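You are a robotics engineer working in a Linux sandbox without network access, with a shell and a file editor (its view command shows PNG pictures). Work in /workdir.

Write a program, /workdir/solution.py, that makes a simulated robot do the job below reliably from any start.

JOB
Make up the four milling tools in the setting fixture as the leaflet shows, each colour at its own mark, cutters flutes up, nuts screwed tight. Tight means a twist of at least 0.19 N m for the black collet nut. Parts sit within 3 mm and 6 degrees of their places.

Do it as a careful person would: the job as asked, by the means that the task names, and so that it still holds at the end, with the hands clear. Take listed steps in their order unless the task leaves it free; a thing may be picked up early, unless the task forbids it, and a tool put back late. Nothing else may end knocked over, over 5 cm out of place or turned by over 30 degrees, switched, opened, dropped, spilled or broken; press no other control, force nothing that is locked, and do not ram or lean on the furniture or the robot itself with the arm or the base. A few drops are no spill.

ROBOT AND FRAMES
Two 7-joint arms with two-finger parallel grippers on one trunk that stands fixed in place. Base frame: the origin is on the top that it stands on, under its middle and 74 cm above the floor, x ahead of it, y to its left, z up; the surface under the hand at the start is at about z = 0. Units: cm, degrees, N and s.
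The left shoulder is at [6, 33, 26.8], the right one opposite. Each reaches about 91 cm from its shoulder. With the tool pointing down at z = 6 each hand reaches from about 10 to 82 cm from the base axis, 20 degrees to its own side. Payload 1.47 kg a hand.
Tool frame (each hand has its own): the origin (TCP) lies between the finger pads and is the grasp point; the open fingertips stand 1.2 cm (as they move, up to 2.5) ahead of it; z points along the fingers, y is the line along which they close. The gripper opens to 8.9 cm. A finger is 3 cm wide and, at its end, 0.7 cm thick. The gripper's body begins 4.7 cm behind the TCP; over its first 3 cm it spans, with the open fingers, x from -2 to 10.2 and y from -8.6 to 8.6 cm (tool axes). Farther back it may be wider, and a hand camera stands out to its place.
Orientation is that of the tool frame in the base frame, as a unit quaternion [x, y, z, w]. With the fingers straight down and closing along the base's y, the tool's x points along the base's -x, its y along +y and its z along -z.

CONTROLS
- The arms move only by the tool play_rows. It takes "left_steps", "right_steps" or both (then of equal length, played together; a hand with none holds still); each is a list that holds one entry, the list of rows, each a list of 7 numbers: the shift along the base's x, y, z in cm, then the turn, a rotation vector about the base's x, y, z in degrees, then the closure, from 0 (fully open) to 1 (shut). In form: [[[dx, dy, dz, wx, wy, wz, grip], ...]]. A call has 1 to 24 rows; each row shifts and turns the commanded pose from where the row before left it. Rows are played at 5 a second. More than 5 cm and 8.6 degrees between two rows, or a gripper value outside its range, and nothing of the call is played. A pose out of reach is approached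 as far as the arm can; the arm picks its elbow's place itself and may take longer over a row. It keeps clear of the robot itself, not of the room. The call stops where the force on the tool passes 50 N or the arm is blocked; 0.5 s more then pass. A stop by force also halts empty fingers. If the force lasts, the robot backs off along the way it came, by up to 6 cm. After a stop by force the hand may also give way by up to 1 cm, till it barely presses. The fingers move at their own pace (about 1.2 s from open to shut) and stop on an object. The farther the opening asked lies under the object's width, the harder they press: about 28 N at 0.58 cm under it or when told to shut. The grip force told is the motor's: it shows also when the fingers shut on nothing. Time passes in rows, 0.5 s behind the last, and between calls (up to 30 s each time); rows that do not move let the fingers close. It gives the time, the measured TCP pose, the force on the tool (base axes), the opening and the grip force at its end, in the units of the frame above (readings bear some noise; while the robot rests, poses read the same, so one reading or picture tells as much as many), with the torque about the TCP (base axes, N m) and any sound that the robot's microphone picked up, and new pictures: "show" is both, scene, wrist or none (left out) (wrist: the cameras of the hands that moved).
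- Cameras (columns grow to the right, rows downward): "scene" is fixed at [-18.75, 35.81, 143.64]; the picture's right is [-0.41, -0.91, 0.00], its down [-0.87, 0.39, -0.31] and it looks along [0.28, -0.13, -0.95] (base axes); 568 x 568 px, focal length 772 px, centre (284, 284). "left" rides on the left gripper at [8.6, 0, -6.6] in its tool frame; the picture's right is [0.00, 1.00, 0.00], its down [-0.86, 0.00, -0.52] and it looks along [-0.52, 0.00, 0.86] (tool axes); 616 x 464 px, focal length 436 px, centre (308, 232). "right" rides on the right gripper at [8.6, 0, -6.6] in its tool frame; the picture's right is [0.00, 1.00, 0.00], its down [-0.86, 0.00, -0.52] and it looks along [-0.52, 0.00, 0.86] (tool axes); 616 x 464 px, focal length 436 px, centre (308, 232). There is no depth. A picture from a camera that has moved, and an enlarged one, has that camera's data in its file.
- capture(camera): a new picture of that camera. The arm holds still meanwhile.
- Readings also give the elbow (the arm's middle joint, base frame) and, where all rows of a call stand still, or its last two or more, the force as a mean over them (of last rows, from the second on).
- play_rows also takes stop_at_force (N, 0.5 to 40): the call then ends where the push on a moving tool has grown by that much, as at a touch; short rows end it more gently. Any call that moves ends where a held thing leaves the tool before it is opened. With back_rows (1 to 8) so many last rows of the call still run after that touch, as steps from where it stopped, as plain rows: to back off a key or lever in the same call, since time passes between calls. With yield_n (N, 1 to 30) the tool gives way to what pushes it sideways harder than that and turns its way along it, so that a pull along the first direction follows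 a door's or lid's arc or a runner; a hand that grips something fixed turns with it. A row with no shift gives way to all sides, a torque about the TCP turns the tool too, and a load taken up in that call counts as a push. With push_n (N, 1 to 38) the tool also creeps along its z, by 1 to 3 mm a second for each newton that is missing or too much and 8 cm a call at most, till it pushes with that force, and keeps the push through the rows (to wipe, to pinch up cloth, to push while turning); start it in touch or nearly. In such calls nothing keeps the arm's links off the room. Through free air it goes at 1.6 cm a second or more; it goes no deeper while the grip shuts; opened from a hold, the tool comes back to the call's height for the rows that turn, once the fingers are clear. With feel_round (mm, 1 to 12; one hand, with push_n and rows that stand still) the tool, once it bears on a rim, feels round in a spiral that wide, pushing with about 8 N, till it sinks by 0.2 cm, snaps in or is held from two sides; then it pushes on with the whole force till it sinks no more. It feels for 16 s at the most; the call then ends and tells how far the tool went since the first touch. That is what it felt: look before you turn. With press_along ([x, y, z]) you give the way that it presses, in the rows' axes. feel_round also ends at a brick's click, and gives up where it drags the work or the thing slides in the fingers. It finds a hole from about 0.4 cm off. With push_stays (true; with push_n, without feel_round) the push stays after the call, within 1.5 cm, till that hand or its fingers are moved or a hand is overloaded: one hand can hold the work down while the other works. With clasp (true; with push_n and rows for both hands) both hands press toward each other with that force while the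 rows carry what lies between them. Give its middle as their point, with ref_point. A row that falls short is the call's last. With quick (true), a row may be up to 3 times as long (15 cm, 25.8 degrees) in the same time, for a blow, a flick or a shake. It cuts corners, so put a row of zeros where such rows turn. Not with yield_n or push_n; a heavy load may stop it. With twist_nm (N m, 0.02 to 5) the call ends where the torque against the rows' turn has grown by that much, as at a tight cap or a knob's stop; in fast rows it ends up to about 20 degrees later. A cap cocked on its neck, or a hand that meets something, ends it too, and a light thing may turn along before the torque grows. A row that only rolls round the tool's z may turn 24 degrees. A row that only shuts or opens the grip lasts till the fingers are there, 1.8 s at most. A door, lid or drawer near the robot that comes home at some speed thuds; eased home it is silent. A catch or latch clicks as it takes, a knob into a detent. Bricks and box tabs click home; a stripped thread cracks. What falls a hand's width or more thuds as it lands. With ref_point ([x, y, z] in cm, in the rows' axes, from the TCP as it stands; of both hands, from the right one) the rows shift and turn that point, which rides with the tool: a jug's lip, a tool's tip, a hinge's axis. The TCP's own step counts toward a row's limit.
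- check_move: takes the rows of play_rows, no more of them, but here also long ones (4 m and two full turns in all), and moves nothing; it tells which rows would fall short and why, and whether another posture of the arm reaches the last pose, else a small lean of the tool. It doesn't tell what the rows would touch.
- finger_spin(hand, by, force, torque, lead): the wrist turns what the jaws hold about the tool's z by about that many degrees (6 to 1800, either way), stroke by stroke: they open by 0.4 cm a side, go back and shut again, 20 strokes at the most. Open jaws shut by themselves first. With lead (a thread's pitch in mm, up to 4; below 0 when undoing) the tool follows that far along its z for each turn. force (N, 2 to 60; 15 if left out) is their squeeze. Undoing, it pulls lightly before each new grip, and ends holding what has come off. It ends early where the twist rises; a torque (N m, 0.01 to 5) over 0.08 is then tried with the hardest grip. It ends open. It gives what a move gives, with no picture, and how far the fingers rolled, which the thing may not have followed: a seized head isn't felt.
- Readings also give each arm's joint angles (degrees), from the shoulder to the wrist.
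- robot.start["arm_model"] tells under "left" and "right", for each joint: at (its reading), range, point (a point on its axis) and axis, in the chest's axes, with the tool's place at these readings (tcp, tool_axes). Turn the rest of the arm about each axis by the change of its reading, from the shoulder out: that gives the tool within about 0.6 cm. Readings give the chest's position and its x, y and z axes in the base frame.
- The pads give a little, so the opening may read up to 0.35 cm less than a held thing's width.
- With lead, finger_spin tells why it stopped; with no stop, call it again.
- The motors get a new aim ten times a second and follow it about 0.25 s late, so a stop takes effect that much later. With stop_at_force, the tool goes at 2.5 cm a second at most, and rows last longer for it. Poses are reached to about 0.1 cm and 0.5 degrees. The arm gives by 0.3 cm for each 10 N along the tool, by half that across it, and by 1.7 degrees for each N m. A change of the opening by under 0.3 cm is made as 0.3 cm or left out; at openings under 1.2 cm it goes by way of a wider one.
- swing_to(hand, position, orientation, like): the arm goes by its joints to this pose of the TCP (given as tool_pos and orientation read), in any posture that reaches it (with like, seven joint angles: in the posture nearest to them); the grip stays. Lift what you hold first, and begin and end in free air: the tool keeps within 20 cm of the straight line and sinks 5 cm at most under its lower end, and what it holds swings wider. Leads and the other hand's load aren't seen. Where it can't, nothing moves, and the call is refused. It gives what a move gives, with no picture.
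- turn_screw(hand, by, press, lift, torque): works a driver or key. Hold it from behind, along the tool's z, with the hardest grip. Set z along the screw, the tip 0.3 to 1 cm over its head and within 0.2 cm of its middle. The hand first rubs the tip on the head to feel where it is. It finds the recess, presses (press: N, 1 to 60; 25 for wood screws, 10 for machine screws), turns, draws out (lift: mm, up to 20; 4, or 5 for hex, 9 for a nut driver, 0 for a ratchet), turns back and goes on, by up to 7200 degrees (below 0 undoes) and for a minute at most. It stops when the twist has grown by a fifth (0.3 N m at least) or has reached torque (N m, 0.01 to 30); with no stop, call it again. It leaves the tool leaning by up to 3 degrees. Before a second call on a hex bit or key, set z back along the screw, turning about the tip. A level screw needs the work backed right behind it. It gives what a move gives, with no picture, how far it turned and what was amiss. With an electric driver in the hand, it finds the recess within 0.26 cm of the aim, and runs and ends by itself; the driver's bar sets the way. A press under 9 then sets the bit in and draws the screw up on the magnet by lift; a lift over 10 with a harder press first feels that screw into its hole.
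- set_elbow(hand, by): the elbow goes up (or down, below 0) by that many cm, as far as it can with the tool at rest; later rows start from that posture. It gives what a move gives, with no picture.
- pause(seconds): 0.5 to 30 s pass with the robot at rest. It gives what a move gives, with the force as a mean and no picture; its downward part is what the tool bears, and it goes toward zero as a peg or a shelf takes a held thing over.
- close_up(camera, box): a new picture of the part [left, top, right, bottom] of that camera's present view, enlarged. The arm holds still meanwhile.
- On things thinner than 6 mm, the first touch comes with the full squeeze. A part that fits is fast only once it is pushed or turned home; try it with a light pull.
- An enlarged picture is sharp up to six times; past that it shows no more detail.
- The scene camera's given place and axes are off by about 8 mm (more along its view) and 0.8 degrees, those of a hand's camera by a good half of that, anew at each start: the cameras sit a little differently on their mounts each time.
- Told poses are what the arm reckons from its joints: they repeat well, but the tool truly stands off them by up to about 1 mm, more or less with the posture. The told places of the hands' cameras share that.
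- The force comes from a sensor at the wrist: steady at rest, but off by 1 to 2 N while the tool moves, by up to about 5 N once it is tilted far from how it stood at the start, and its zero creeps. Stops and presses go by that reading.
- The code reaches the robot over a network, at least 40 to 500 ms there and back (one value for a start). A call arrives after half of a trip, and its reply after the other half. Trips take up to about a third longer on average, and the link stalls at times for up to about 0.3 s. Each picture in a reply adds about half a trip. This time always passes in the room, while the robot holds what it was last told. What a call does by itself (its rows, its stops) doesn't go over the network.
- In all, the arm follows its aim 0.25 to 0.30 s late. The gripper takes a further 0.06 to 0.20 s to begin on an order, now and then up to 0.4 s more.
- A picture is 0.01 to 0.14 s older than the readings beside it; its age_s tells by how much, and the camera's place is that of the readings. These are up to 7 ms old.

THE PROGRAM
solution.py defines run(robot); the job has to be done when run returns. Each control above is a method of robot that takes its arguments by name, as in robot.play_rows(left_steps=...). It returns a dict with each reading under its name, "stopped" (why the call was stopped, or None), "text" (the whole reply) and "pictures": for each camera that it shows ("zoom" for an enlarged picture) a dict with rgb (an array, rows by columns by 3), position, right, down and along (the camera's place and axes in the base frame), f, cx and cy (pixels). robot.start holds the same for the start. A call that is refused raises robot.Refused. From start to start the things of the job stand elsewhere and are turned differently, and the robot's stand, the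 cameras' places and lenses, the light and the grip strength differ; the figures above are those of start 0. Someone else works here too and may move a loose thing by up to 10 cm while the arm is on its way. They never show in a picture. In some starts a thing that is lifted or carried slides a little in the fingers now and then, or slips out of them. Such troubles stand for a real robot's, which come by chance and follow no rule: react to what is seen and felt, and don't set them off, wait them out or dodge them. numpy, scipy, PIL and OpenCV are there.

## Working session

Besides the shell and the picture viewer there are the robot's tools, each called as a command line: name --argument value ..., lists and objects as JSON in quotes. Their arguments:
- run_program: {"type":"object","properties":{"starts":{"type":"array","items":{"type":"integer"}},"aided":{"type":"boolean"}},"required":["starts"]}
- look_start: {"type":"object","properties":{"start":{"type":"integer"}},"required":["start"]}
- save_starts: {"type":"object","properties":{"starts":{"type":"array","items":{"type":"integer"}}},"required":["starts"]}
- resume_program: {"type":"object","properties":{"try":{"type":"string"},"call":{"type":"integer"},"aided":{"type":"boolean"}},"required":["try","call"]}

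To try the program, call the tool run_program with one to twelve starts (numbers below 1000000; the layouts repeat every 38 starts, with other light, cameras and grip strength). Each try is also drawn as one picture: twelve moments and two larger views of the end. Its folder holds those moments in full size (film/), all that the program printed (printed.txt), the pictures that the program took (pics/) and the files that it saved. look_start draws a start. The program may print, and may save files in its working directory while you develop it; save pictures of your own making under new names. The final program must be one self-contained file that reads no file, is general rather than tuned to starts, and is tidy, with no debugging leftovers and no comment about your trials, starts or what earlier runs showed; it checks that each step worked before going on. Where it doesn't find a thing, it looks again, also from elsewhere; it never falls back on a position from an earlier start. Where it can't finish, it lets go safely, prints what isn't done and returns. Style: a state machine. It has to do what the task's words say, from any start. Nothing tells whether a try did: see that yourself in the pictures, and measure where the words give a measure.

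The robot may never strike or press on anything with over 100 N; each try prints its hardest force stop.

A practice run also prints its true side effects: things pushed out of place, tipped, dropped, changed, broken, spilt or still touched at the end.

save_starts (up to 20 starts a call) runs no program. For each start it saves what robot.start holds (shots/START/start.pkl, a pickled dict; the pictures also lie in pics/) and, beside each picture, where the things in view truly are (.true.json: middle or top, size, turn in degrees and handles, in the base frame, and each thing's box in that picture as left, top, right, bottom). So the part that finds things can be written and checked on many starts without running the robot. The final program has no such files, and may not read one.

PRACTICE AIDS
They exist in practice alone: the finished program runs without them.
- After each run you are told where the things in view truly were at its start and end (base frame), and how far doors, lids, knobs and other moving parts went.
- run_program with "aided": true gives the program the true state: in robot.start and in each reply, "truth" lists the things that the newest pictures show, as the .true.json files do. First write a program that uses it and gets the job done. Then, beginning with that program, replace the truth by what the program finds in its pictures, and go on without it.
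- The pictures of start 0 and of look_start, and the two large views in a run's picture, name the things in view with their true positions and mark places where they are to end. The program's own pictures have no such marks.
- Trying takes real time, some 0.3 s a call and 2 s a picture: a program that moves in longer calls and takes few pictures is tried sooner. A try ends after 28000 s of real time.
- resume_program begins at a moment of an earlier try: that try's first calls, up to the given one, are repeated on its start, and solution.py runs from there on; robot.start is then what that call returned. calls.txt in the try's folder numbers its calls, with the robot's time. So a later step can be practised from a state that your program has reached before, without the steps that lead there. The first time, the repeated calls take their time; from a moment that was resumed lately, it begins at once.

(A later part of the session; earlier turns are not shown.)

```bash
cd /workdir; cat src/80_job.py
```

```text
# ---------------------------------------------------------------- the state machine

TIGHT = 0.28            # the twist that a nut has to bear; the job asks for 0.19
CLOSE_LOOKS = ((26.0, (-120, -40, 40, 120), 0.0), (26.0, (-140, -80, 0, 80, 140), 22.0), (37.0, (-70, -25, 25, 70), 0.0))
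MOST_TRIES = 10         # with one part
AIMS = ((0, 0), (0, 0), (0.15, 0), (-0.15, 0), (0, 0.15), (0, -0.15))


class State(Enum):
    SURVEY = auto()
    CHOOSE = auto()
    SEARCH = auto()
    APPROACH = auto()
    GRASP = auto()
    CARRY = auto()
    LAY_DOWN = auto()
    INSPECT = auto()
    INSERT = auto()
    RELEASE = auto()
    SCREW = auto()
    RECOVER = auto()
    FINISH = auto()
    DONE = auto()


class Job:
    """Each state is the method of that name; it gives the next state."""

    def __init__(self, robot):
        link = Link(robot)
        self.arms = [Arm(link, "left"), Arm(link, "right")]
        self.arm = self.arms[0]         # the one at work; the other is parked
        self.bench = Bench()
        self.kind = self.colour = None  # the step at hand
        self.plan = self.view = self.aims = None
        self.last_seen = {}             # step -> where its part has gone out of sight
        self.tries, self.failed = Counter(), []
        self.tight, self.jammed = set(), set()

    @property
    def step(self):
        return self.kind, self.colour

    @property
    def grip(self):
        return self.plan.grip

    @property
    def seat(self):
        return seat(self.arm.fixture, *self.step)

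    # ------------------------------------------------------------ moving and looking

    def travel(self, goal, look=False):
        return self.arm.travel(goal, self.bench.obstacles(berth=BERTH), look)

    def park(self):
        self.arm.park(self.bench.obstacles(berth=BERTH))

    def use(self, arm, flipped=False):
        """Makes that arm the one at work, in a posture that is fit to start from."""
        if arm is not self.arm or (arm.twisted and not (flipped and arm.flipped)):
            self.park()
            self.arm = arm

    def look_around(self, target, distance, rolls, pitch=0.0, helper=None, most=9):
        """Views of the target from those sides that the arm at work, or else its helper, can get to."""
        arm, views = helper or self.arm, []
        arm.opening = FULL_OPENING
        near, wide = (np.vstack([self.bench.obstacles(berth=berth), *[self.arm.cloud()] * bool(helper)]) for berth in (0, BERTH))
        for roll in rolls if helper else sorted(rolls, reverse=bool(arm.polar()[3] > 0)):
            pose = vantage(target, distance, arm.azimuth(target) + roll, pitch)
            if len(views) < most and arm.cost(pose, FULL_OPENING, near) < 2 and arm.can_follow(thinned(arm.route(pose, wide))):
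                with suppress(Trouble):
                    views.append(arm.travel(pose, wide, look=True))
        if helper:
            helper.park(wide)
        return views

    def find_fixture(self):
        for x, y in product((33.0, 48.0), (0.0, 25.0, -15.0)):
            fixture, _ = find_marks(self.travel(Pose(np.array([x, y, HIGH]), tool_axes(0.0, 12.0)), look=True))
            if fixture:
                return fixture
        raise Trouble("the fixture was not found")

    def calibrate_arm(self, views):
        arm, fixture = self.arm, self.bench.fixture
        for distance in (21.0, 26.0):
            views = views + self.look_around(fixture.origin, distance, (-110, 0, 110))
            arm.fixture, share = calibrate(arm.camera, views, fixture)
            print(" calibration", arm.name, arm.fixture, share, arm.camera.mount.round(2), arm.camera.gains.round(2))  # DEV
            if share > 0.5:
                return
        raise Trouble(f"the {arm.name} camera does not show the fixture clearly")

    def arms_for(self, place):
        """Both arms, first the one that is better placed to look there."""
        return sorted(self.arms, key=lambda arm: abs(flat_distance(place, arm.base) - 38) - 8 * (arm is self.arm))

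    def candidates(self):
        return [part for part in self.bench.loose if (part.kind, part.colour) == (self.kind, self.seat.colour)]

    def doubt(self, part):
        """Has the part looked for again."""
        self.bench.forget(part)
        self.last_seen[self.step] = part.middle

    def height_over_seat(self, views):
        """How far over its seat the views show the part at hand, if they show it upright at its station."""
        others = [part for part in self.bench.stack(self.colour) if part.kind != self.kind]
        shifts = np.pad(box_points((-0.1, 0.1), (-0.1, 0.1), (-0.7 if self.kind == "nut" else -0.2, 1.6), 0.1), ((0, 0), (0, 3)))
        alike, found = best_motion(views, self.seat, shifts, others)
        found = fit_part(views, found, (0.1, 0.1, 0.1, 3, 3, 3), others=others)
        print(" seated", found, round(alike, 2), (found.middle - self.seat.middle).round(2), round(found.tilt, 1))  # DEV
        return found.foot[2] - self.seat.foot[2] if alike > 0.38 and found.tilt < 5 else np.inf

    def station_offset(self, view):
        """How far off its reckoned place the view shows the collet of the station at hand, if there is one."""
        if ("collet", self.colour) not in self.bench.fitted:
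            return np.zeros(3)
        arm, collet = self.arm, seat(self.arm.fixture, "collet", self.colour)
        others = [arm.pose.to_base(arm.held), *(part for part in self.bench.stack(self.colour) if part.kind != "collet")]
        _, found = best_motion([view], collet, level_shifts(0.3, 0.05), others)
        found = fit_part([view], found, (0.1, 0.1, 0.001, 0.01, 0.01, 0.01), others=others)
        print(" station", (found.foot - collet.foot).round(2), likeness(view, found, others=others).round(2))  # DEV
        return (found.foot - collet.foot) * (likeness(view, found, others=others)[0] > PRESENT)

    def note_if_seated(self, views):
        """Takes the step as done if the views show its part in place."""
        if self.height_over_seat(views) < (0.6 if self.kind == "cutter" else 0.25):
            self.bench.fitted[self.step] = self.seat
            self.last_seen.pop(self.step, None)
        return self.step in self.bench.fitted

    def leads(self, origin):
        """Looks over the bench from the origin outward, and yields the places that are worth a closer look."""
        sought = self.seat
        tried = [origin] if origin[2] < PLATE_TOP else [sought.middle] if flat_distance(origin, sought.foot) < 4 else []
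        yield from tried
        spots = [origin, *self.bench.fixture.to_base(list(product((-12, 14), (-50, -25, 0, 25, 50), [0])))]
        for spot in sorted(spots, key=lambda spot: flat_distance(spot, origin)):
            views = []
            for arm in self.arms_for(spot):
                if len(views) < 2:
                    self.use(arm)
                    views += self.look_around(spot * [1, 1, 0], 42.0, (-100, -35, 35, 100), 10.0)
            if views:
                self.bench.leaflet = find_leaflet(views, self.bench.fixture, self.bench.leaflet)
            traces = self.bench.traces(views, sought.kind, sought.colour)
            traces.sort(key=lambda trace: flat_distance(trace[1], origin) / 25 - trace[0])
            print(" leads", spot.round(), *["%.1f@%.0f,%.0f,%.0f" % (a, *b) for a, b in traces[:8]])  # DEV
            for _, point in traces[:12]:
                if all(np.linalg.norm(point - other) > 3 for other in tried):
                    tried.append(point)
                    yield point

    def examine(self, point):
        """Looks closely at a place; tells whether the part at hand was found there."""
        bench, sought, views = self.bench, self.seat, []
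        for arm, way in product(self.arms_for(point), CLOSE_LOOKS):
            self.use(arm)
            views += self.look_around(point, *way)
            if len(views) < 2:
                continue
            if flat_distance(point, sought.foot) < 3 and self.note_if_seated(views):
                return True
            blinded = bench.unexplained(views)
            near = [place for support, place in sightings(blinded, sought.kind, sought.colour)
                    if support > 1.4 and np.linalg.norm(place - point) < 6]
            if near and bench.add_if_shown(blinded, find_pose(blinded, sought.kind, sought.colour, near[0])):
                return True
            if len(views) > (5 if near else 3):
                break
        return False

    def rehearse(self, planner, plan):
        """Has the robot check the plan; tells whether nothing speaks against its grip, and whether against the rest."""
        arm, grip = plan.arm, plan.grip
        self.use(arm, grip.flipped)
        if abs(arm.width - grip.opening) > 0.3:
            arm.grip(grip.opening)
        arm.opening = grip.opening
        if grip.flipped and not arm.flipped:
            self.park()
            if not arm.flip(grip.over):
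                return False, False
        there = planner.way_there(plan)
        puts = arm.can_follow(there + planner.way_across(plan))
        return puts or arm.can_follow(there), puts

    def make_plan(self, part, most_cost):
        """The best plan for the part that the robot can follow, if there is one. Its arm is then at work."""
        planner = Planner(self.arms, self.bench, part, self.colour)
        plans, resorts = planner.direct(part), [(10, False), (25, True)]
        shunned = [plan for plan in self.failed if flat_distance(plan.grip.part.foot, part.foot) < 2]

        def cost(plan):
            return plan.cost + sum(plan.kinship(other) for other in shunned)

        for _ in range(60):
            while resorts and min([most_cost, *map(cost, plans)]) > resorts[0][0]:
                plans += planner.stopovers(thorough=resorts.pop(0)[1])
            plan = min(plans, key=cost, default=None)
            if not plan or cost(plan) > most_cost:
                break
            takes, puts = self.rehearse(planner, plan)
            if takes and puts:
                print(" plan", part, part.foot.round(2), round(part.tilt), part.floor, self.arm.name, "cost %.1f hold %.1f w %.1f" % (plan.cost, plan.grip.hold, plan.grip.width), np.round(attitude(plan.grip.axes)), np.round(attitude(plan.put)), plan.stopover and plan.stopover.middle.round(), "FLIP" * plan.grip.flipped, "ASLANT" * plan.grip.aslant)  # DEV
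                return plan
            print(" rejected", plan.arm.name, round(plan.cost, 1), np.round(attitude(plan.grip.axes)), np.round(attitude(plan.put)), "FLIP" * plan.grip.flipped, "put" if takes else "take", bool(plan.stopover))  # DEV
            plans = [other for other in plans if other.arm is not plan.arm or other.grip is not plan.grip or (takes and other is not plan)]
            shunned.append(plan)
        return None

    def locate(self, views, reach):
        """Takes the true place of the part at hand from close views. One that has fallen may be hidden from them."""
        part = self.grip.part
        views = [view for view in views if not self.bench.screens(view, part)]
        if not views:
            return
        alike, guess = best_motion(views, part, level_shifts(reach if part.standing else 0.4))
        print(" locate", part, round(alike, 2), (guess.foot - part.foot).round(2))  # DEV
        if alike > PRESENT:
            found = fit_part(views, guess, (0.5, 0.5, 0.04, 0.3, 0.3, 1.0))
            self.bench.forget(part)
            self.bench.loose.append(found if part.slot is None else find_slot(views, found))
            self.plan = replace(self.plan, grip=replace(self.grip, part=self.bench.loose[-1]))
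        elif part.standing:
            raise Trouble(f"the {part} is no longer where it was")

    def let_go(self, clear_of):
        """Opens the fingers and lifts them over that height; gives a view from there."""
        arm = self.arm
        arm.held = None
        if self.plan and self.grip.aslant and np.linalg.norm(arm.pose.position - self.grip.pose.position) < RUN_IN:
            arm.grip(self.grip.opening)
            arm.go(self.grip.over, stride=1.0)
        arm.grip(min(arm.width + 2.0, FULL_OPENING))
        return arm.go(arm.pose.no_lower_than(clear_of + 5.5), stride=2.0, look=True)

    def set_down(self, pose, place):
        """Lowers the hand toward the pose till the held part touches its place, and lets go of it."""
        self.arm.follow([pose.raised(-0.3)], stride=0.3, stop_at_force=4)
        self.last_seen[self.step] = place.middle
        self.let_go(place.cloud[:, 2].max())

    # ------------------------------------------------------------ the states

    def survey(self):
        """Finds fixture, leaflet and parts, and calibrates both cameras."""
        for self.arm in sorted(self.arms, key=lambda arm: -arm.side * arm.pose.position[1]):
            self.arm.go(self.arm.pose.no_lower_than(HIGH))
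            self.park()
        self.arm, self.bench = self.arms[0], Bench()
        bench, views, far = self.bench, [], {}
        bench.fixture = self.find_fixture()
        for arm in self.arms:
            self.use(arm)
            far[arm] = [self.travel(vantage(bench.fixture.origin, 40.0, 0.0, 10.0), look=True)]
            side = np.array([34.0, bench.fixture.origin[1] + 35.0 * arm.side, 0.0])
            views += far[arm] + self.look_around(side, 48.0, (-120, -40, 40, 120))
        bench.leaflet = find_leaflet(views, bench.fixture)
        for arm in reversed(self.arms):
            self.use(arm)
            self.calibrate_arm(far[arm])
        for view in views:
            view.refresh()
        bench.fixture = self.arm.fixture
        bench.leaflet = find_leaflet(views, bench.fixture)
        for kind in KINDS:
            bench.take_stock(views, kind)
        return State.CHOOSE

    def choose(self):
        """Takes up the next step of the leaflet that is still open."""
        for self.kind, self.colour in product(KINDS, COLOURS):
            ready = len(self.bench.stack(self.colour)) == KINDS.index(self.kind)
            slack = self.kind == "nut" and self.step in self.bench.fitted and self.colour not in self.tight
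            if (ready or slack) and self.tries[self.step] < MOST_TRIES:
                self.tries[self.step] += 1
                if slack:
                    return State.SCREW
                return State.APPROACH if self.candidates() and self.step not in self.last_seen else State.SEARCH
        return State.FINISH

    def search(self):
        """Looks for the part, first where it was last and then all over the bench."""
        origin = self.last_seen.pop(self.step, self.seat.middle)
        if any(self.examine(point) for point in self.leads(origin)) or self.candidates():
            return State.CHOOSE if self.step in self.bench.fitted else State.APPROACH
        self.tries[self.step] += MOST_TRIES // 2
        raise Trouble(f"the {self.seat} is nowhere to be seen")

    def approach(self):
        """Plans the transfer, goes over the part and looks at it. Of several nuts an easy one comes first."""
        parts = sorted(self.candidates(), key=lambda part: flat_distance(part.foot, self.seat.foot))
        for most_cost, part in product((6.0, np.inf)[len(parts) == 1:], parts):
            self.plan = self.make_plan(part, most_cost)
            if self.plan:
                self.view = self.travel(self.grip.over, look=True)
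                self.locate([self.view], 2.0)
                return State.GRASP
        self.doubt(parts[0])
        self.tries[self.step] += MOST_TRIES // 3
        raise Trouble(f"no hand can take the {self.seat} to its place")

    def grasp(self):
        arm = self.arm
        view = arm.go(self.grip.over, self.grip.pose.raised(0.2), stride=0.5, stop_at_force=8, look=True)
        self.locate([self.view, view], 0.5)
        part = self.grip.part
        arm.go(self.grip.pose)
        arm.grip(0.0)
        if not least_width(part) < arm.width < self.grip.width + 0.5:
            raise Trouble(f"the fingers did not close on the {part}")
        arm.held = self.grip.held.moved((self.grip.pose.position - arm.pose.position) @ arm.pose.axes * [1, 0, 1])
        self.bench.forget(part)
        way = arm.pose.raised(0.3), self.grip.lifted
        arm.go(*[pose.moved(self.bench.way_out(part)) for pose in way], stride=0.5, stop_at_force=20)
        return State.CARRY

    def carry(self):
        """Takes the part over its place, and sees whether it is still held as it was gripped."""
        self.view = self.travel(self.plan.hover(self.arm.held, self.plan.stopover or self.seat), look=True)
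        if self.plan.stopover:
            return State.LAY_DOWN
        self.aims = list(AIMS)
        alike = likeness(self.view, self.view.pose.to_base(self.arm.held))[0]
        print(" firm", round(alike, 2))  # DEV
        return State.INSERT if self.grip.part.standing and alike > 0.45 else State.INSPECT

    def lay_down(self):
        self.set_down(bring(self.plan.put, self.arm.held, self.plan.stopover), self.plan.stopover)
        return State.CHOOSE

    def inspect(self):
        """The other hand looks from the side at how the part is held."""
        arm = self.arm
        helper, target = self.arms[arm is self.arms[0]], arm.pose.to_base(arm.held).at(self.grip.hold / 2)

        def insight(roll):
            _, across, ahead = direction(helper.azimuth(target) + roll) @ arm.pose.axes
            return abs(across) + ahead

        rolls = sorted(range(-150, 151, 30), key=insight, reverse=True)
        views = self.look_around(target, 36.0, rolls, -20.0, helper, most=2)
        arm.check_hold()
        for view in views:
            view.eye += self.station_offset(self.view) - self.station_offset(view)
        arm.held = find_held([self.view, *views], arm.held, self.grip.hold)
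        self.travel(self.plan.hover(arm.held, self.seat))
        return State.INSERT

    def insert(self):
        """Lowers the part till it touches. If it has not gone in by then, lifts it again."""
        arm, goal = self.arm, self.seat

        def foot_height():
            return arm.pose.to_base(arm.held).foot[2]

        aim = self.station_offset(self.view) + tool_axes(attitude(self.plan.put)[0])[:, :2] @ self.aims.pop(0)
        hover = self.plan.hover(arm.held, goal).moved(aim)
        home = hover.raised(-plunge(goal) - 0.5)
        arm.follow([hover, hover.raised(-HOVER - 0.5)], stride=0.25, stop_at_force=5)
        if not arm.stopped:
            arm.follow([home], stride=0.45, stop_at_force=5)
        if self.kind == "cutter" and goal.foot[2] + 0.7 < foot_height() < goal.shape.entry - 0.06:     # it binds in the bore
            arm.follow([home.raised(-0.5)], stride=0.25, stop_at_force=14)
        touched = arm.stopped
        arm.check_hold()
        print(" proud", round(foot_height() - goal.foot[2], 2), bool(touched))  # DEV
        if touched and foot_height() < goal.shape.caught:
            return State.RELEASE
        self.view = arm.go(hover, stride=1.0, look=True)
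        if not self.aims:
            raise Trouble(f"the {goal} does not go in")
        return State.INSPECT

    def release(self):
        """Lets go of the part and makes sure that it is home."""
        self.last_seen[self.step] = self.seat.middle
        view = self.let_go(max(part.cloud[:, 2].max() for part in (self.seat, *self.bench.stack(self.colour))))
        if not self.note_if_seated([view]):
            raise PartLost(f"the {self.seat} is not seen in its place")
        return State.CHOOSE

    def screw(self):
        """Turns the nut on, stroke by stroke, till it bears the twist."""
        sweeps = {arm: free_sweep(arm, self.bench, self.colour) for arm in self.arms}
        self.use(min(self.arms, key=lambda arm: sweeps[arm][0] + (arm is not self.arm)))
        arm, (_, low, high) = self.arm, sweeps[self.arm]
        nut, turned = self.seat, 0.0

        def on_nut(roll):
            sunk = min(turned / 360 * THREAD_PITCH, THREAD_DEPTH)
            return Grip(nut, nut.shape.hold, arm.azimuth(nut.foot) + roll).pose.raised(-sunk)

        def take_hold(roll):
            """Grips the nut anew at that roll; gives the twist that the wrist reads unloaded."""
            arm.grip(nut.shape.width + 1.0)
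            arm.roll_by(roll - arm.polar()[3])
            arm.go(on_nut(roll))
            zero = arm.reading("ft_torque")[2]
            arm.grip(0.0)
            if abs(arm.width - nut.shape.width) > 0.35:
                del self.bench.fitted[self.step]
                raise PartLost("the fingers did not close on the nut")
            return zero

        def pull_tight():
            zero = take_hold(max(arm.polar()[3], low + 60))
            arm.roll_by(-36, pace=3.0, twist_nm=TIGHT, push_n=3)
            for _ in range(6):
                arm.roll_by(-4, pace=3.0)
                if arm.reading("ft_torque")[2] - zero >= TIGHT:
                    return True
            return False

        arm.opening = nut.shape.width + 2.0
        self.travel(on_nut(high).raised(8.0))
        arm.go(on_nut(high), stride=0.5, stop_at_force=8)
        for _ in range(2 * (self.colour in self.jammed)):      # back off, so that the thread can take anew
            take_hold(low)
            arm.roll_by(high - low, push_n=1)
        while True:
            take_hold(high)
            turned += max(-arm.roll_by(low - high, push_n=3, twist_nm=0.15), 200 if arm.stopped else 50)
            if arm.stopped and pull_tight():
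                break
            if turned > 1800:
                raise Trouble("the nut turns without getting tight")
        print(" tight", round(turned), arm.reading("ft_torque")[2])  # DEV
        if self.height_over_seat([self.let_go(nut.shape.entry)]) > -THREAD_DEPTH / 2:
            self.jammed.add(self.colour)
            raise Trouble("the nut is not seen to be down on the collet")
        self.tight.add(self.colour)
        return State.CHOOSE

    def recover(self):
        """Frees the hand after a step that went wrong; a part that it still holds goes back to where it was."""
        arm = self.arm
        if arm.held:
            self.travel(self.grip.lifted)
            self.set_down(self.grip.pose, self.grip.part)
        else:
            self.let_go(min(arm.pose.position[2] + 2.0, 20.0))
        return State.CHOOSE

    def finish(self):
        self.park()
        return State.DONE

    def after(self, state, trouble):
        """The state that follows on a trouble."""
        print(f"{state.name.lower()}: {trouble}")
        if state in (State.SURVEY, State.FINISH):
            self.tries[state] += 1
            if self.tries[state] < 3:
                return state
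            return State.FINISH if state is State.SURVEY else State.DONE
        if isinstance(trouble, PartLost):
            self.last_seen.setdefault(self.step, self.arm.pose.position)
        elif self.plan and state in (State.APPROACH, State.GRASP, State.CARRY, State.INSPECT, State.INSERT):
            self.failed.append(self.plan)
            if self.arm.held or not isinstance(trouble, OutOfReach):
                self.doubt(self.grip.part)
        if state is State.RECOVER:
            self.arm.held = None
            return State.CHOOSE
        return State.RECOVER

    def report(self):
        undone = [f"{colour} {kind} not fitted" for kind, colour in product(KINDS, COLOURS)
                  if (kind, colour) not in self.bench.fitted]
        undone += [f"{colour} nut not tight" for colour in COLOURS if colour not in self.tight]
        print("Not done: " + ", ".join(undone) if undone else "All four tools are made up.")


def run(robot):
    job, state = Job(robot), State.SURVEY
    while state is not State.DONE:
        try:
            print(" STATE", state.name, job.kind, job.colour)  # DEV
            state = getattr(job, state.name.lower())()
        except (Trouble, robot.Refused) as trouble:
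            state = job.after(state, trouble)
    job.report()
```

```bash
cd /workdir; cat src/20_parts.py src/40_bench.py src/50_stock.py
```

```text
# ---------------------------------------------------------------- the parts

COLOURS = ("red", "yellow", "green", "blue")
KINDS = ("holder", "collet", "cutter", "nut")
SHANK = {"red": 0.6, "yellow": 0.8, "green": 1.0, "blue": 1.2}
SLOT_WIDTH = 1.55
NOTCH_EDGE = ((8.6, 2.0), (8.6, 2.15), (8.6, 2.3), (8.6, 2.42), (7.7, 2.25), (7.64, 2.31), (7.58, 2.37), (7.52, 2.43))


@dataclass(frozen=True)
class Shape:
    """A body of revolution. Heights count from its foot."""
    profile: tuple      # (height, radius) from the foot to the top
    painted: tuple      # the heights between which it bears its colour
    bores: tuple        # radii of the openings in its foot and in its top
    hold: float         # height at which it is gripped when it stands
    holds: tuple        # and when it has fallen; by the first it can be put in at once
    stored: float       # z of the foot in its stand or block
    rack: float         # z of the top of that stand or block
    seated: float       # z of the foot when it has been put in; a nut then rests on the thread
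    entry: float        # z of the top of what it goes into or over
    caught: float       # z of the foot under which it is sure to stay in

    @property
    def length(self):
        return self.profile[-1][0]

    @property
    def radius(self):
        return max(r for _, r in self.profile)

    @cached_property
    def balance(self):
        """The height of its centre of mass."""
        heights = np.linspace(0, self.length, 60)
        return np.average(heights, weights=self.radius_at(heights) ** 2)

    @cached_property
    def width(self):
        return 2 * self.radius_at(self.hold)

    def radius_at(self, height):
        heights, radii = np.array(self.profile).T
        return np.interp(height, heights + np.arange(len(heights)) * 1e-5, radii, left=0, right=0)


@cache
def shape_of(kind, colour):
    if kind == "holder":
        profile = ((0, 0.4), (0.25, 0.62), (0.75, 0.62), (1.0, 0.45), (1.8, 0.45), (1.8, 0.8), (2.15, 0.8),
                   (2.15, 0.9), (7.0, 1.58), (7.0, 2.5), (7.45, 2.5), (7.8, 2.15), (8.15, 2.5), (8.6, 2.5),
                   (8.6, 1.8), (10.3, 1.8), (10.4, 1.6), (11.85, 1.6), (12.0, 1.5))
        return Shape(profile, (8.6, 10.4), (0.0, 1.35), 9.5, (7.9, 10.6, 5.2), 0.8, 7.8, 0.8, 9.0, 3.6)
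    if kind == "nut":
        profile = ((0, 2.0), (0.06, 2.1), (2.25, 2.1), (2.6, 1.82))
        return Shape(profile, (0, 2.6), (1.76, 0.95), 1.3, (1.3,), 0.0, 0.0, 12.15, 18.6, 13.6)
    radius = SHANK[colour] / 2
    if kind == "collet":
        profile = ((0, 0.8), (0.13, 0.95), (2.3, 1.24), (3.25, 1.24), (3.4, 1.1))
        return Shape(profile, (2.3, 3.4), (radius, radius + 0.14), 2.7, (3.3, 1.7), 0.58, 1.8, 10.65, 12.8, 11.8)
    profile = ((0, radius - 0.12), (0.11, radius), (4.0, radius), (5.3, radius), (8.0, radius))
    return Shape(profile, (4.0, 5.3), (0.0, 0.0), 6.0, (6.0, 7.6, 4.0, 2.0, 0.4), 0.8, 2.8, 10.6, 14.0, 12.6)


@dataclass(frozen=True, eq=False)
class Part:
    """A part at a pose."""
    kind: str
    colour: str
    foot: np.ndarray
    axis: np.ndarray
    slot: np.ndarray = None     # points along the drive slots of a holder
    floor: float = 0.0          # z of what it stands in or lies on

    def __str__(self):
        return f"{self.colour} {self.kind}"

    @cached_property
    def shape(self):
        return shape_of(self.kind, self.colour)

    @property
    def middle(self):
        """The middle of the painted stretch."""
        return self.at(np.mean(self.shape.painted))

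    @cached_property
    def tilt(self):
        return angle_between(self.axis, UP)

    @property
    def standing(self):
        return self.tilt < 12

    @cached_property
    def cloud(self):
        """Points all over its surface."""
        heights = np.arange(0.8, self.shape.length - 0.5, 1.2)
        return self.rings([*self.shape.profile, *zip(heights, self.shape.radius_at(heights))], 10).reshape(-1, 3)

    def at(self, height):
        return self.foot + np.multiply.outer(height, self.axis)

    def moved(self, shift=0.0, rotation=np.eye(3), pivot=np.zeros(3)):
        slot = None if self.slot is None else rotation @ self.slot
        return replace(self, foot=rotation @ (self.foot - pivot) + pivot + shift, axis=rotation @ self.axis, slot=slot)

    def across(self, toward):
        """Two axes square to its own, the first on the side of the given point."""
        second = unit(np.cross(self.axis, toward - self.foot + 1e-6))
        return np.cross(second, self.axis), second

    def rings(self, profile, count):
        first, second = self.across(self.foot + [0.6, 0.7, 0.3])
        spokes = direction(np.arange(count) * 360 / count)[:, :2] @ np.array([first, second])
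        return np.array([self.at(height) + radius * spokes for height, radius in profile])

    def hides(self, points, eye):
        """For each point, whether this part stands between it and the eye."""
        steps = np.geomspace(0.06, 12, 48)
        way = points[:, None] + unit(eye - points)[:, None] * steps[:, None] - self.foot
        height = way @ self.axis
        radius = np.sqrt(np.maximum((way ** 2).sum(-1) - height ** 2, 0))
        inner = np.minimum(self.shape.radius_at(height - 0.01), self.shape.radius_at(height + 0.01))
        return (radius < inner - 0.012).any(axis=1)

    def outline(self, eye):
        """Points and tangents of the rims and flanks that the eye sees."""
        shape = self.shape
        first, second = self.across(eye)
        away, above = (eye - self.foot) @ first, (eye - self.foot) @ self.axis
        points, tangents = [], []
        for height, radius in (*shape.profile, *zip((0, shape.length), shape.bores)):
            if radius > 0:
                spokes = direction(np.linspace(0, 360, 20 + int(radius * 20), endpoint=False))[:, :2]
                points.append(self.at(height) + radius * spokes @ np.array([first, second]))
                tangents.append(spokes @ np.array([second, -first]))
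        for (h0, r0), (h1, r1) in zip(shape.profile, shape.profile[1:]):
            slope = (r1 - r0) / max(h1 - h0, 1e-6)
            cosine = (r0 + slope * (above - h0)) / max(away, 1e-6)
            if h1 - h0 > 0.6 and abs(cosine) < 0.95:
                heights = np.arange(h0 + 0.15, h1 - 0.1, 0.15)
                for side in (-1, 1):
                    spoke = cosine * first + side * np.sqrt(1 - cosine ** 2) * second
                    points.append(self.at(heights) + np.outer(r0 + slope * (heights - h0), spoke))
                    tangents.append(np.tile(self.axis + slope * spoke, (len(heights), 1)))
        points, tangents = np.vstack(points), np.vstack(tangents)
        seen = ~self.hides(points, eye)
        if self.kind == "cutter":
            seen &= abs((points - self.foot) @ self.axis - shape.painted[0]) > 0.001    # that rim of the band is blurred
        return points[seen], tangents[seen]


def upright(kind, colour, place, z, floor):
    return Part(kind, colour, np.array([place[0], place[1], z], float), UP, floor=floor)


def on_bench(part):
    return part.moved(-part.cloud[:, 2].min() * UP)


# ---------------------------------------------------------------- fixture and leaflet

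PLATE_TOP, PLATE_THICKNESS, STATION_PITCH, HOLE_RADIUS = 7.8, 1.2, 9.0, 1.64
PLATE = ((-5.0, 4.0), (-18.5, 18.5))
SUPPORTS = ((17.3, PLATE_TOP), (18.5, PLATE_TOP), (19.8, 1.1), (21.0, 0.6))     # y and height along a leg and its foot
MARK = ((-4.78, -3.02), (-2.98, 2.98))
SHEET_WIDTH, SHEET_RUN, SHEET_HEIGHT, LEAFLET_DEPTH = 42.0, 18.4, 26.3, 19.3


@dataclass(frozen=True, eq=False)
class Frame:
    """A place and a heading on the bench."""
    origin: np.ndarray
    yaw: float

    def to_base(self, points):
        return np.asarray(points, float) @ turn([0, 0, self.yaw]).T + self.origin

    def to_local(self, points):
        return (np.asarray(points, float) - self.origin) @ turn([0, 0, self.yaw])

    def changed(self, x):
        return replace(self, origin=self.origin + x[:3], yaw=self.yaw + x[3])


def rectangle(xs, ys, z):
    """Points and tangents along the sides of a level rectangle."""
    sides = [([x, y, z], [0, 1, 0]) for x in xs for y in np.arange(ys[0] + 0.3, ys[1] - 0.2, 0.6)]
    sides += [([x, y, z], [1, 0, 0]) for y in ys for x in np.arange(xs[0] + 0.25, xs[1] - 0.2, 0.3)]
    return np.array(sides, float).transpose(1, 0, 2)


def slab(xs, ys):
    """Points all over a level rectangle, closest along its sides."""
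    return np.vstack([rectangle(xs, ys, 0.0)[0], box_points(xs, ys, (0, 0), 1.8)[::2]])


class Fixture(Frame):
    """Its origin is amid the four holes on the plate; y runs from blue to red, x away from the marks."""

    @staticmethod
    def offset(colour):
        return np.array([0.0, (1.5 - COLOURS.index(colour)) * STATION_PITCH, 0.0])

    @classmethod
    def mark_offset(cls, colour):
        return cls.offset(colour) + [np.mean(MARK[0]), 0, 0]

    def hole(self, colour):
        return self.to_base(self.offset(colour))

    def edges(self, view, reach, parts=()):
        """The edges of plate, holes and marks in a view, where no part hides them."""
        spokes = direction(np.concatenate([np.arange(-48, 49, 6.0), np.arange(132, 229, 6.0)]))
        rims = [np.array([self.offset(c) + HOLE_RADIUS * spokes, np.cross(UP, spokes)]) for c in COLOURS]
        groups = {"pale": np.concatenate([rectangle(*PLATE, 0.0), *rims], axis=1)}
        for colour in COLOURS:
            groups[colour] = rectangle(*MARK, 0.04)
            groups[colour][0] += self.offset(colour)
        found = []
        for name, (points, tangents) in groups.items():
            points, drawn = self.to_base(points), view.blank()
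            if name in COLOURS:
                view.fill(drawn, points, 1)
            seen = view.read("free", points) > 0
            for part in parts:
                seen &= ~part.hides(points, view.eye)
            if seen.any():
                tangents = tangents[seen] @ turn([0, 0, self.yaw]).T
                found.append(Edges(view, points[seen], tangents, drawn, view.mask(name), reach))
        return found


def find_marks(view):
    """The fixture and the pixels of its marks, if the view shows two or more of them whole."""
    marks = []
    for colour in COLOURS:
        mask = cv2.morphologyEx(view.mask(colour), cv2.MORPH_CLOSE, np.ones((7, 7)))
        for contour in cv2.findContours(mask, cv2.RETR_EXTERNAL, cv2.CHAIN_APPROX_SIMPLE)[0]:
            if cv2.contourArea(contour) > 100:
                flat = np.array([view.on_level(p + 0.5, PLATE_TOP)[:2] for p in cv2.convexHull(contour)[:, 0]])
                centre, sides, _ = cv2.minAreaRect(flat.astype(np.float32))
                if abs(max(sides) - 5.9) < 0.55 and abs(min(sides) - 1.7) < 0.45:
                    marks.append((colour, np.append(centre, PLATE_TOP)))
    best = None, {}
    for (colour_a, a), (colour_b, b) in combinations(marks, 2):
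        if colour_a != colour_b:
            yaw = heading(a - b) - 90
            fixture = Fixture(a - turn([0, 0, yaw]) @ Fixture.mark_offset(colour_a), yaw)
            fitting = {colour: view.project(place) for colour, place in marks
                       if flat_distance(place, fixture.to_base(Fixture.mark_offset(colour))) < 1.3}
            if len(fitting) > max(len(best[1]), 1):
                best = fixture, fitting
    return best


def calibrate(camera, views, fixture):
    """Fits the camera's mount and the fixture's pose to views of the empty fixture.

    Gives the fixture as this arm reckons it, and the share of its edges that fit.
    """
    spread = np.array([0.6, 0.6, 0.6, 0.7, 0.7, 0.7, 3.0, 3.0, 0.001, 5.0])
    fixture = replace(fixture, origin=np.append(fixture.origin[:2], PLATE_TOP))

    def placed(x):
        for view in views:
            view.remount(x[:6])
        return fixture.changed(x[6:])

    def mark_misses(x):
        guess = placed(x)
        return np.ravel([view.project(guess.to_base(Fixture.mark_offset(colour))) - pixel
                         for view, colour, pixel in marks])

    def edge_misses(x):
        guess = placed(x)
        return np.concatenate([e.misses(guess.to_base(local)) for e, local in edges])

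    marks = [(view, colour, pixel) for view in views for colour, pixel in find_marks(view)[1].items()]
    x = solve(mark_misses, np.zeros(10), spread, 12.0)
    for reach in (10, 6, 3, 3, 2, 1.5):
        guess = placed(x)
        edges = [(e, guess.to_local(e.points)) for view in views for e in guess.edges(view, reach)]
        x = solve(edge_misses, x, spread, reach / 3)
    share = (abs(edge_misses(x)) < 1.0).sum() / max(sum(e.expected for e, _ in edges), 200)
    camera.mount, fixture = x[:6], placed(x)
    camera.gains = plate_balance(views, fixture)
    for view in views:
        view.refresh()
    return fixture, share


def plate_balance(views, fixture):
    """The colour gains that make the bare plate grey."""
    spots = fixture.to_base(box_points((2.2, 3.3), (-17, 17), (0, 0), 1.0))
    colours = np.vstack([sample(view.rgb, view.project(spots)[None])[0][view.read("free", spots) > 0] for view in views])
    colours = colours[(colours.max(axis=1) < 235) & (colours.min(axis=1) > 40)].astype(np.float32)
    if len(colours) < 20:
        return np.ones(3, np.float32)
    return np.clip(np.median(colours.mean(axis=1, keepdims=True) / colours, axis=0), 0.85, 1.15)


def leaflet_contrast(views, origins, yaw, gap):
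    """For each origin, how clearly the views show the border of the leaflet, looking that gap to either side of it."""
    slope = unit(np.array([SHEET_RUN, 0, SHEET_HEIGHT]))
    half, length = SHEET_WIDTH / 2, np.hypot(SHEET_RUN, SHEET_HEIGHT)
    border = [(np.array([0, y, 0]), slope) for y in np.linspace(2 - half, half - 2, 16)]
    border += [(slope * up + [0, side * half, 0], np.array([0, -side, 0]))
               for side in (-1, 1) for up in np.linspace(2, length - 2, 9)]
    border, inward = np.array(border).transpose(1, 0, 2)
    inner, outer = (origins[..., None, :] + Frame(np.zeros(3), yaw).to_base(border + way * gap * inward) for way in (1, -1))
    return sum((view.read("pale", inner) * (view.read("free", outer) - view.read("pale", outer))
                - 0.5 * view.read("brown", inner)).mean(axis=-1) for view in views)


def find_leaflet(views, fixture, known=None):
    """The leaflet, which faces the fixture from behind: origin amid its front edge, x toward its back.

    A known pose of it stands unless the views show it clearly elsewhere.
    """
    places = fixture.to_base([(x, y, -PLATE_TOP) for x in np.arange(3, 36, 1.5) for y in np.arange(-24, 25, 2.0)])
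    scores = {yaw: leaflet_contrast(views, places, yaw, 1.6) for yaw in fixture.yaw + np.arange(-24, 25, 4.0)}
    yaw = max(scores, key=lambda key: scores[key].max())
    x = np.append(places[scores[yaw].argmax()][:2], yaw)
    for gap in (1.0, 0.4):
        x, score = climb(lambda x: leaflet_contrast(views, x * [1, 1, 0], x[2], gap), x, (gap, gap, 2 * gap), 2)
    print(" leaflet", x.round(1), round(score, 2), known and round(leaflet_contrast(views, known.origin, known.yaw, 1.0), 2))  # DEV
    if known and score < max(leaflet_contrast(views, known.origin, known.yaw, 1.0), 0) + 0.4:
        return known
    return Frame(x * [1, 1, 0], x[2])


# ---------------------------------------------------------------- what stands on the bench

ARM_BASES = np.array([[6.0, 33.0, 0.0], [6.0, -33.0, 0.0]])
POLE = np.zeros(3)
SURE = {"holder": 0.35, "collet": 0.35, "cutter": 0.15, "nut": 0.45}
RACK_MARGIN = {"holder": 4.0, "collet": 2.5, "cutter": 2.5}


def circle(centre, radius, z):
    count = int(4 * radius) + 6
    return np.array([centre[0], centre[1], z]) + radius * direction(np.arange(count) * 360 / count)


def rack_top(parts):
    """Points over the stand or block that holds these parts."""
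    feet = np.array([part.foot[:2] for part in parts], np.float32)
    apart = np.linalg.norm(feet[:, None] - feet, axis=2)
    centre, sides, yaw = cv2.minAreaRect(feet[apart[apart.sum(axis=1).argmin()] < 14])
    x, y = np.array(sides) / 2 + RACK_MARGIN[parts[0].kind]
    return Frame(np.append(centre, parts[0].shape.rack), yaw).to_base(slab((-x, x), (-y, y)))


class Bench:
    """What is believed to stand where."""

    def __init__(self):
        self.fixture = self.leaflet = None
        self.loose = []     # parts that wait for their turn
        self.fitted = {}    # (kind, station's colour) -> part
        self.racks = []     # clouds of points for the stand and the blocks

    def feet(self):
        return [circle(base, 6.5, 2.0) for base in ARM_BASES] + [circle(POLE, 5.2, 4.0)]

    def plate(self):
        points = np.vstack([slab(*PLATE), rectangle(*PLATE, -PLATE_THICKNESS)[0]])
        return [self.fixture.to_base(points)] if self.fixture else []

    def supports(self):
        points = np.array([(x, y, z - PLATE_TOP) for x in np.linspace(*PLATE[0], 10) for y, z in SUPPORTS])
        return [self.fixture.to_base(points * [1, side, 1]) for side in (-1, 1) if self.fixture]

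    def sheet(self, berth=0.0):
        if not self.leaflet:
            return []
        half = SHEET_WIDTH / 2 + berth
        points = box_points((-berth, LEAFLET_DEPTH + berth), (-half, half), (0, 0), 1.8)[::2]
        points[:, 2] = np.minimum((points[:, 0] + berth) / SHEET_RUN, 1) * SHEET_HEIGHT
        return [self.leaflet.to_base(points)]

    def parts(self):
        return [*self.loose, *self.fitted.values()]

    def solids(self, but=(), berth=0.0):
        """The obstacles that leave no room under them."""
        parts = [part.cloud for part in self.loose if part not in but]
        return np.vstack(self.feet() + self.supports() + self.sheet(berth) + self.racks + parts)

    def obstacles(self, but=(), berth=0.0):
        parts = [part.cloud for part in self.fitted.values() if part not in but]
        return np.vstack([self.solids(but, berth), *self.plate(), *parts])

    def stack(self, colour):
        return [self.fitted[kind, colour] for kind in KINDS if (kind, colour) in self.fitted]

    def open_ground(self, place):
        """Whether a loose part could be there."""
        if not (-12 < place[0] < 80 and abs(place[1]) < 88) or flat_distance(place, POLE) < 5.5:
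            return False
        x, y, _ = self.leaflet.to_local(place)
        under_leaflet = 1 < x < SHEET_RUN and abs(y) < SHEET_WIDTH / 2 - 1
        return not under_leaflet and all(flat_distance(place, base) > 6.5 for base in ARM_BASES)

    def open_spots(self, but):
        """A few places round the fixture that are farthest from everything, each with that distance."""
        places = self.fixture.to_base(box_points((-18, 15), (-44, 44), (-PLATE_TOP, -PLATE_TOP), 3.0)[::2])
        obstacles, spots = self.obstacles(but).T, []
        rooms = np.array([flat_distance(obstacles, place).min() for place in places])
        for i in np.argsort(-rooms):
            if all(flat_distance(places[i], place) > 11 for place, _ in spots):
                spots.append((places[i], rooms[i]))
        return spots[:6]

    def take_stock(self, views, kind):
        """Finds the parts of a kind that stand ready."""
        bodies = self.feet() + self.plate() + self.supports() + self.sheet() + [part.cloud for part in self.loose]
        views, parts = [view.without(bodies) for view in views], []
        for colour, count in [("black", len(COLOURS))] if kind == "nut" else [(colour, 1) for colour in COLOURS]:
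            parts += [part for score, part in find_stored(views, kind, colour, self.open_ground)[:count] if score > SURE[kind]]
        self.loose += [find_slot(views, part) if kind == "holder" else part for part in parts]
        if parts and kind in RACK_MARGIN:
            self.racks.append(rack_top(parts))

    def unexplained(self, views):
        """The views without the leaflet, the marks and the paint of the known parts."""
        marks = self.fixture.to_base(box_points((PLATE[0][0], MARK[0][1] + 0.2), PLATE[1], (0, 0)))
        return [view.without([marks, *self.sheet(), *self.feet()], self.parts()) for view in views]

    def traces(self, views, kind, colour):
        """Where the views show signs of such a part that is not accounted for, as (strength, point)."""
        views = self.unexplained(views)
        if kind == "nut":
            views = [view.without(self.plate() + [part.cloud for part in self.fitted.values()]) for view in views]
        return [(support, point) for support, point in sightings(views, kind, colour)
                if support > 1.4 and self.open_ground(point)
                and (kind != "nut" or evidence(views, upright(kind, colour, point, point[2] - 1.3, 0.0), 1.0)[0] > SURE[kind])]

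    def add_if_shown(self, views, part):
        """Adds the part if the views bear it out and it is no other one; tells whether it did."""
        scores = sorted((likeness(view, part)[0] for view in views), reverse=True)
        print(" examine", part, part.at(part.shape.length / 2).round(2), round(part.tilt), np.round(scores, 2))  # DEV
        shown = scores[1] > 0.5 and scores[(len(views) - 1) // 2] > 0.3 and part.cloud[:, 2].min() > -0.5
        if shown and all(np.linalg.norm(part.middle - other.middle) > 0.8 for other in self.parts()):
            self.add(find_slot(views, part) if part.kind == "holder" and part.standing else part)
            return True
        return False

    def add(self, part):
        """Takes note of a part that has been found, and of what it stands in or lies on."""
        points, pinch = self.obstacles(but=self.loose), part.at(part.shape.holds[0])
        under = points[(flat_distance(points.T, pinch) < 1.7) & (points[:, 2] < pinch[2] - 0.2)]
        floor = under[:, 2].max(initial=0.0)
        if part.standing and abs(part.foot[2] - part.shape.stored) < 0.25:
            floor = max(floor, part.shape.rack)
        self.loose.append(replace(part, floor=floor))

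    def way_out(self, part, room=0.5):
        """The shift that brings a part on the bench out from under the plate, with that much room."""
        x, y, z = self.fixture.to_local(part.cloud).T
        (front, back), (_, end) = PLATE
        if not ((x > front - room) & (x < back + room) & (abs(y) < end)).any() or z.max() > 0:
            return np.zeros(3)
        return direction(self.fixture.yaw) * min(front - room - x.max(), back + room - x.min(), key=abs)

    def screens(self, view, part):
        """Whether the plate hides much of the part from the view."""
        plate = view.blank()
        view.fill(plate, *self.plate(), 1)
        return part.middle[2] < PLATE_TOP and pick(plate, view.project(part.cloud)).mean() > 0.4

    def forget(self, part):
        self.loose = [other for other in self.loose if other is not part]
```

```bash
cd /workdir; ls runs | tail -12; ls runs/040_start276 | head -30; ls runs/040_start276/film | head -20; cat tmp/dev.py | head -120; cat tmp/p_chaos.py
```

```text
039_start256
039_start259
039_start261
039_start265
040_start267
040_start270
040_start275
040_start276
040_start280
040_start285
040_start289
040_start295
calls.pkl
calls.txt
film
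film.png
log.txt
pics
printed.txt
solution.py
00_0s.png
01_50s.png
02_146s.png
03_220s.png
04_519s.png
05_768s.png
06_1087s.png
07_1249s.png
08_1580s.png
09_1796s.png
10_2208s.png
11_2364s.png


# ---------------------------------------------------------------- DEV HARNESS
import pickle as _pickle, time as _time, builtins as _b, traceback as _tb
_LOG=open('log.txt','w')
def print(*a):
    _b.print(*a,file=_LOG,flush=True)
_T0=[_time.time(),4000]
class _Spy:
    def __init__(s,r):
        s._r=r; s.Refused=r.Refused; s.start=r.start; s.calls=[]; s.truth={}; s._keep('start',{},r.start)
    def _keep(s,name,k,r):
        q=dict(r)
        q['pictures']={c:dict(p,rgb=cv2.imencode('.png',p['rgb'],[cv2.IMWRITE_PNG_COMPRESSION,1])[1]) for c,p in r.get('pictures',{}).items()}
        s.calls.append((name,k,q))
        if r.get('pictures'): s.truth=r.get('truth')
        j=globals().get('_JOB')
        if j:
            tp=lambda p:p and (p.kind,p.colour,p.foot,p.axis,p.slot)
            q['ctx']=dict(state=[f.name for f in _tb.extract_stack() if f.name.upper() in State.__members__ or f.name in('calibrate_arm','find_fixture')],kind=j.kind,colour=j.colour,arm=j.arm.name,part=tp(j.plan and j.plan.grip.part),held=tp(j.arm.held),fitted={k:tp(p) for k,p in j.bench.fitted.items()},loose=[tp(p) for p in j.bench.loose])
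    def __getattr__(s,name):
        def f(**k):
            if _time.time()-_T0[0]>_T0[1]: raise RuntimeError('DEV watchdog')
            try: r=getattr(s._r,name)(**k)
            except s.Refused as e:
                s.calls.append((name,k,{'refused':str(e)})); print('  #%d REFUSED'%(len(s.calls)-1),name,e); raise
            s._keep(name,k,r); n=len(s.calls)-1
            g=lambda v:','.join('%g'%x for x in v)
            h=k.get('hand') or ('left' if 'left_steps' in k else 'right')
            if 'time_s' in r:
                ex=[l[:160] for l in r['text'].split('\n') if not l.startswith(('left_','right_','chest','time_s','head pan')) and 'allow' not in l and 'so far' not in l]
                print('  #%d'%n,name if name!='play_rows' else len(k[h+'_steps'][0]),h[0],r['time_s'],g(r[h+'_tool_pos']),'yp %.1f,%.1f'%attitude(Rotation.from_quat(r[h+'_orientation']).as_matrix())[:2],'F',g(r[h+'_force']),'Tz',r[h+'_ft_torque'][2],'w',r[h+'_width'],r[h+'_gripper_force'],'j',g(np.round(r[h+'_joint angles'])),*ex)
            else: print('  #%d'%n,name,k.get('camera',''),r['text'][:200] if name=='check_move' else '')
            return r
        return f
_init=Job.__init__
def _init2(s,r): _init(s,r); globals()['_JOB']=s
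Job.__init__=_init2
_after=Job.after
def _after2(s,state,trouble):
    r=_after(s,state,trouble)
    if 'truth' in _SPY.start:
        for t in _SPY.capture(camera='scene').get('truth',[]):
            if s.kind and t['name'].endswith(s.kind) and t['name'].split()[0] in (s.colour,'black'): print(' truth',t['name'],t['centre'],t['yaw'],t['tilt'])
    return r
Job.after=_after2
_run=run
def run(robot):
    spy=_Spy(robot); t0=_T0[0]=_time.time(); c0=_time.process_time()
    globals()['_SPY']=spy
    try: _run(spy)
    except BaseException:
        print(_tb.format_exc()[-1500:]); print("CRASH")
    finally:
        fr=lambda f:f and (f.origin,f.yaw)
        spy.calls[0][2]['cal']=dict({a.name:(a.camera.mount,a.camera.gains,fr(a.fixture)) for a in _JOB.arms},leaflet=fr(_JOB.bench.leaflet))
        _pickle.dump(spy.calls,open('calls.pkl','wb')); print('REAL %.0f CPU %.0f'%(_time.time()-t0,_time.process_time()-c0))
        for l in [l for l in open('log.txt') if not l.startswith(' ')][-6:]: _b.print(l[:160],end='')
# dev only: opens the fingers at a random moment of the carry
_RNG=np.random.default_rng(); _LEFT=dict(holder=2,collet=3,cutter=4,nut=2); _T0[1]=4500
_carry=Job.carry
def carry(s):
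    if s.tries[s.step]>1 or _RNG.random()>_LEFT[s.kind]/(4-COLOURS.index(s.colour)): return _carry(s)
    _LEFT[s.kind]-=1; arm=s.arm; rows=[]
    for step in arm.steps(arm.route(s.plan.hover(arm.held,s.plan.stopover or s.seat),s.bench.obstacles(berth=BERTH),held=arm.held)):
        count=int(max(np.linalg.norm(step[:3])/4.8,np.linalg.norm(step[3:])/8.5))+1; rows+=[step/count]*count
    rows=(rows+[STILL]*3)[:24]; k=_RNG.integers(1,len(rows)); rows=rows[:k+3]
    arm.opening=arm.width+1.0
    a=arm.arguments(rows)
    for r in a[arm.name+'_steps'][0][:k]: r[6]=1.0
    arm.held=None; arm.link.latest=_SPY.play_rows(**a)
    raise PartLost('CHAOS %s'%s.seat)
Job.carry=carry
def screw(s): s.tight.add(s.colour); return State.CHOOSE
Job.screw=screw
```

View /workdir/runs/040_start276/film.png

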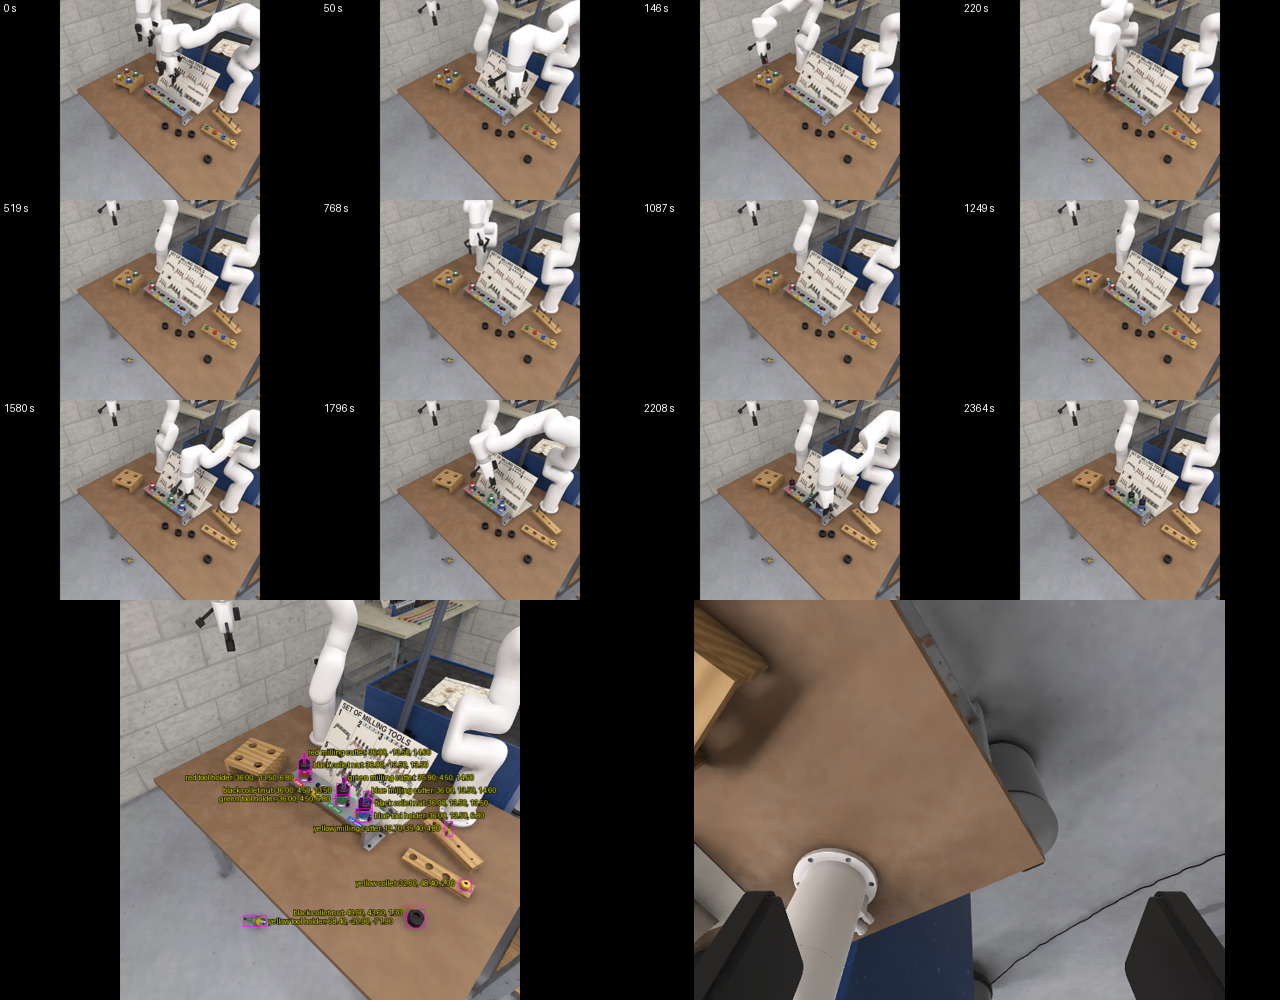

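```bash
cd /workdir; grep -n "lean\|leant\|blocked" runs/040_start276/log.txt | cut -c1-330 | head -20
```

```text
236:  #187 22 l 463.9 20.55,41.47,20.8 yp -54.4,22.1 F -0.7,-0.7,-0.2 Tz 0.05 w 8.88 0.0 j -11,-81,-37,166,-16,86,-74 the left upper arm leant on something, up to 63 N stopped in row 1 (left hand): the arm was blocked (upper arm on something outside); the commanded pose is now the measured one
238:  #189 24 l 465.6 20.5,41.49,20.76 yp -53.2,22.1 F -0.1,-0.6,-0.4 Tz 0.02 w 8.88 0.0 j -7,-84,-40,166,-19,88,-69 the left upper arm leant on something, up to 19 N stopped in row 2 (left hand): the arm was blocked (upper arm on something outside); the commanded pose is now the measured one
240:  #190 11 l 480.8 24.99,65.97,38.03 yp 30.1,0.1 F -0.4,0.2,-0.6 Tz 0.0 w 8.88 0.1 j -16,-23,-34,110,-12,89,-18 the left upper arm leant on something, up to 7 N
315:  #256 10 l 653.2 15.52,54.2,31.11 yp 146.5,9.8 F -0.3,-0.2,-0.1 Tz -0.01 w 8.88 0.2 j -102,-60,27,143,15,89,61 the left upper arm leant on something, up to 30 N
322:  #258 1 l 654.8 15.52,54.21,31.11 yp 146.5,9.8 F -0.3,0,-0.2 Tz 0.0 w 8.88 0.0 j -102,-60,27,143,15,89,60 the left upper arm leant on something, up to 30 N
323:  #259 3 l 656.1 15.52,54.21,31.11 yp 146.5,9.8 F -0.2,-0.2,0 Tz 0.0 w 8.88 0.1 j -102,-60,27,143,15,89,60 the left upper arm leant on something, up to 29 N
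327:  #261 24 l 662.8 37.52,5.32,26.13 yp 71.9,0.7 F -0.5,-0.4,-0.5 Tz 0.0 w 8.88 0.2 j -28,-24,61,122,22,72,95 the left upper arm leant on something, up to 29 N
469:  #383 24 l 964.0 20.17,41.57,20.2 yp -53.1,21.5 F -1.2,-1,-0.2 Tz 0.07 w 8.88 0.0 j -12,-81,-38,167,-16,86,-74 the left upper arm leant on something, up to 113 N stopped in row 2 (left hand): the arm was blocked (upper arm on something outside); the commanded pose is now the measured one
```

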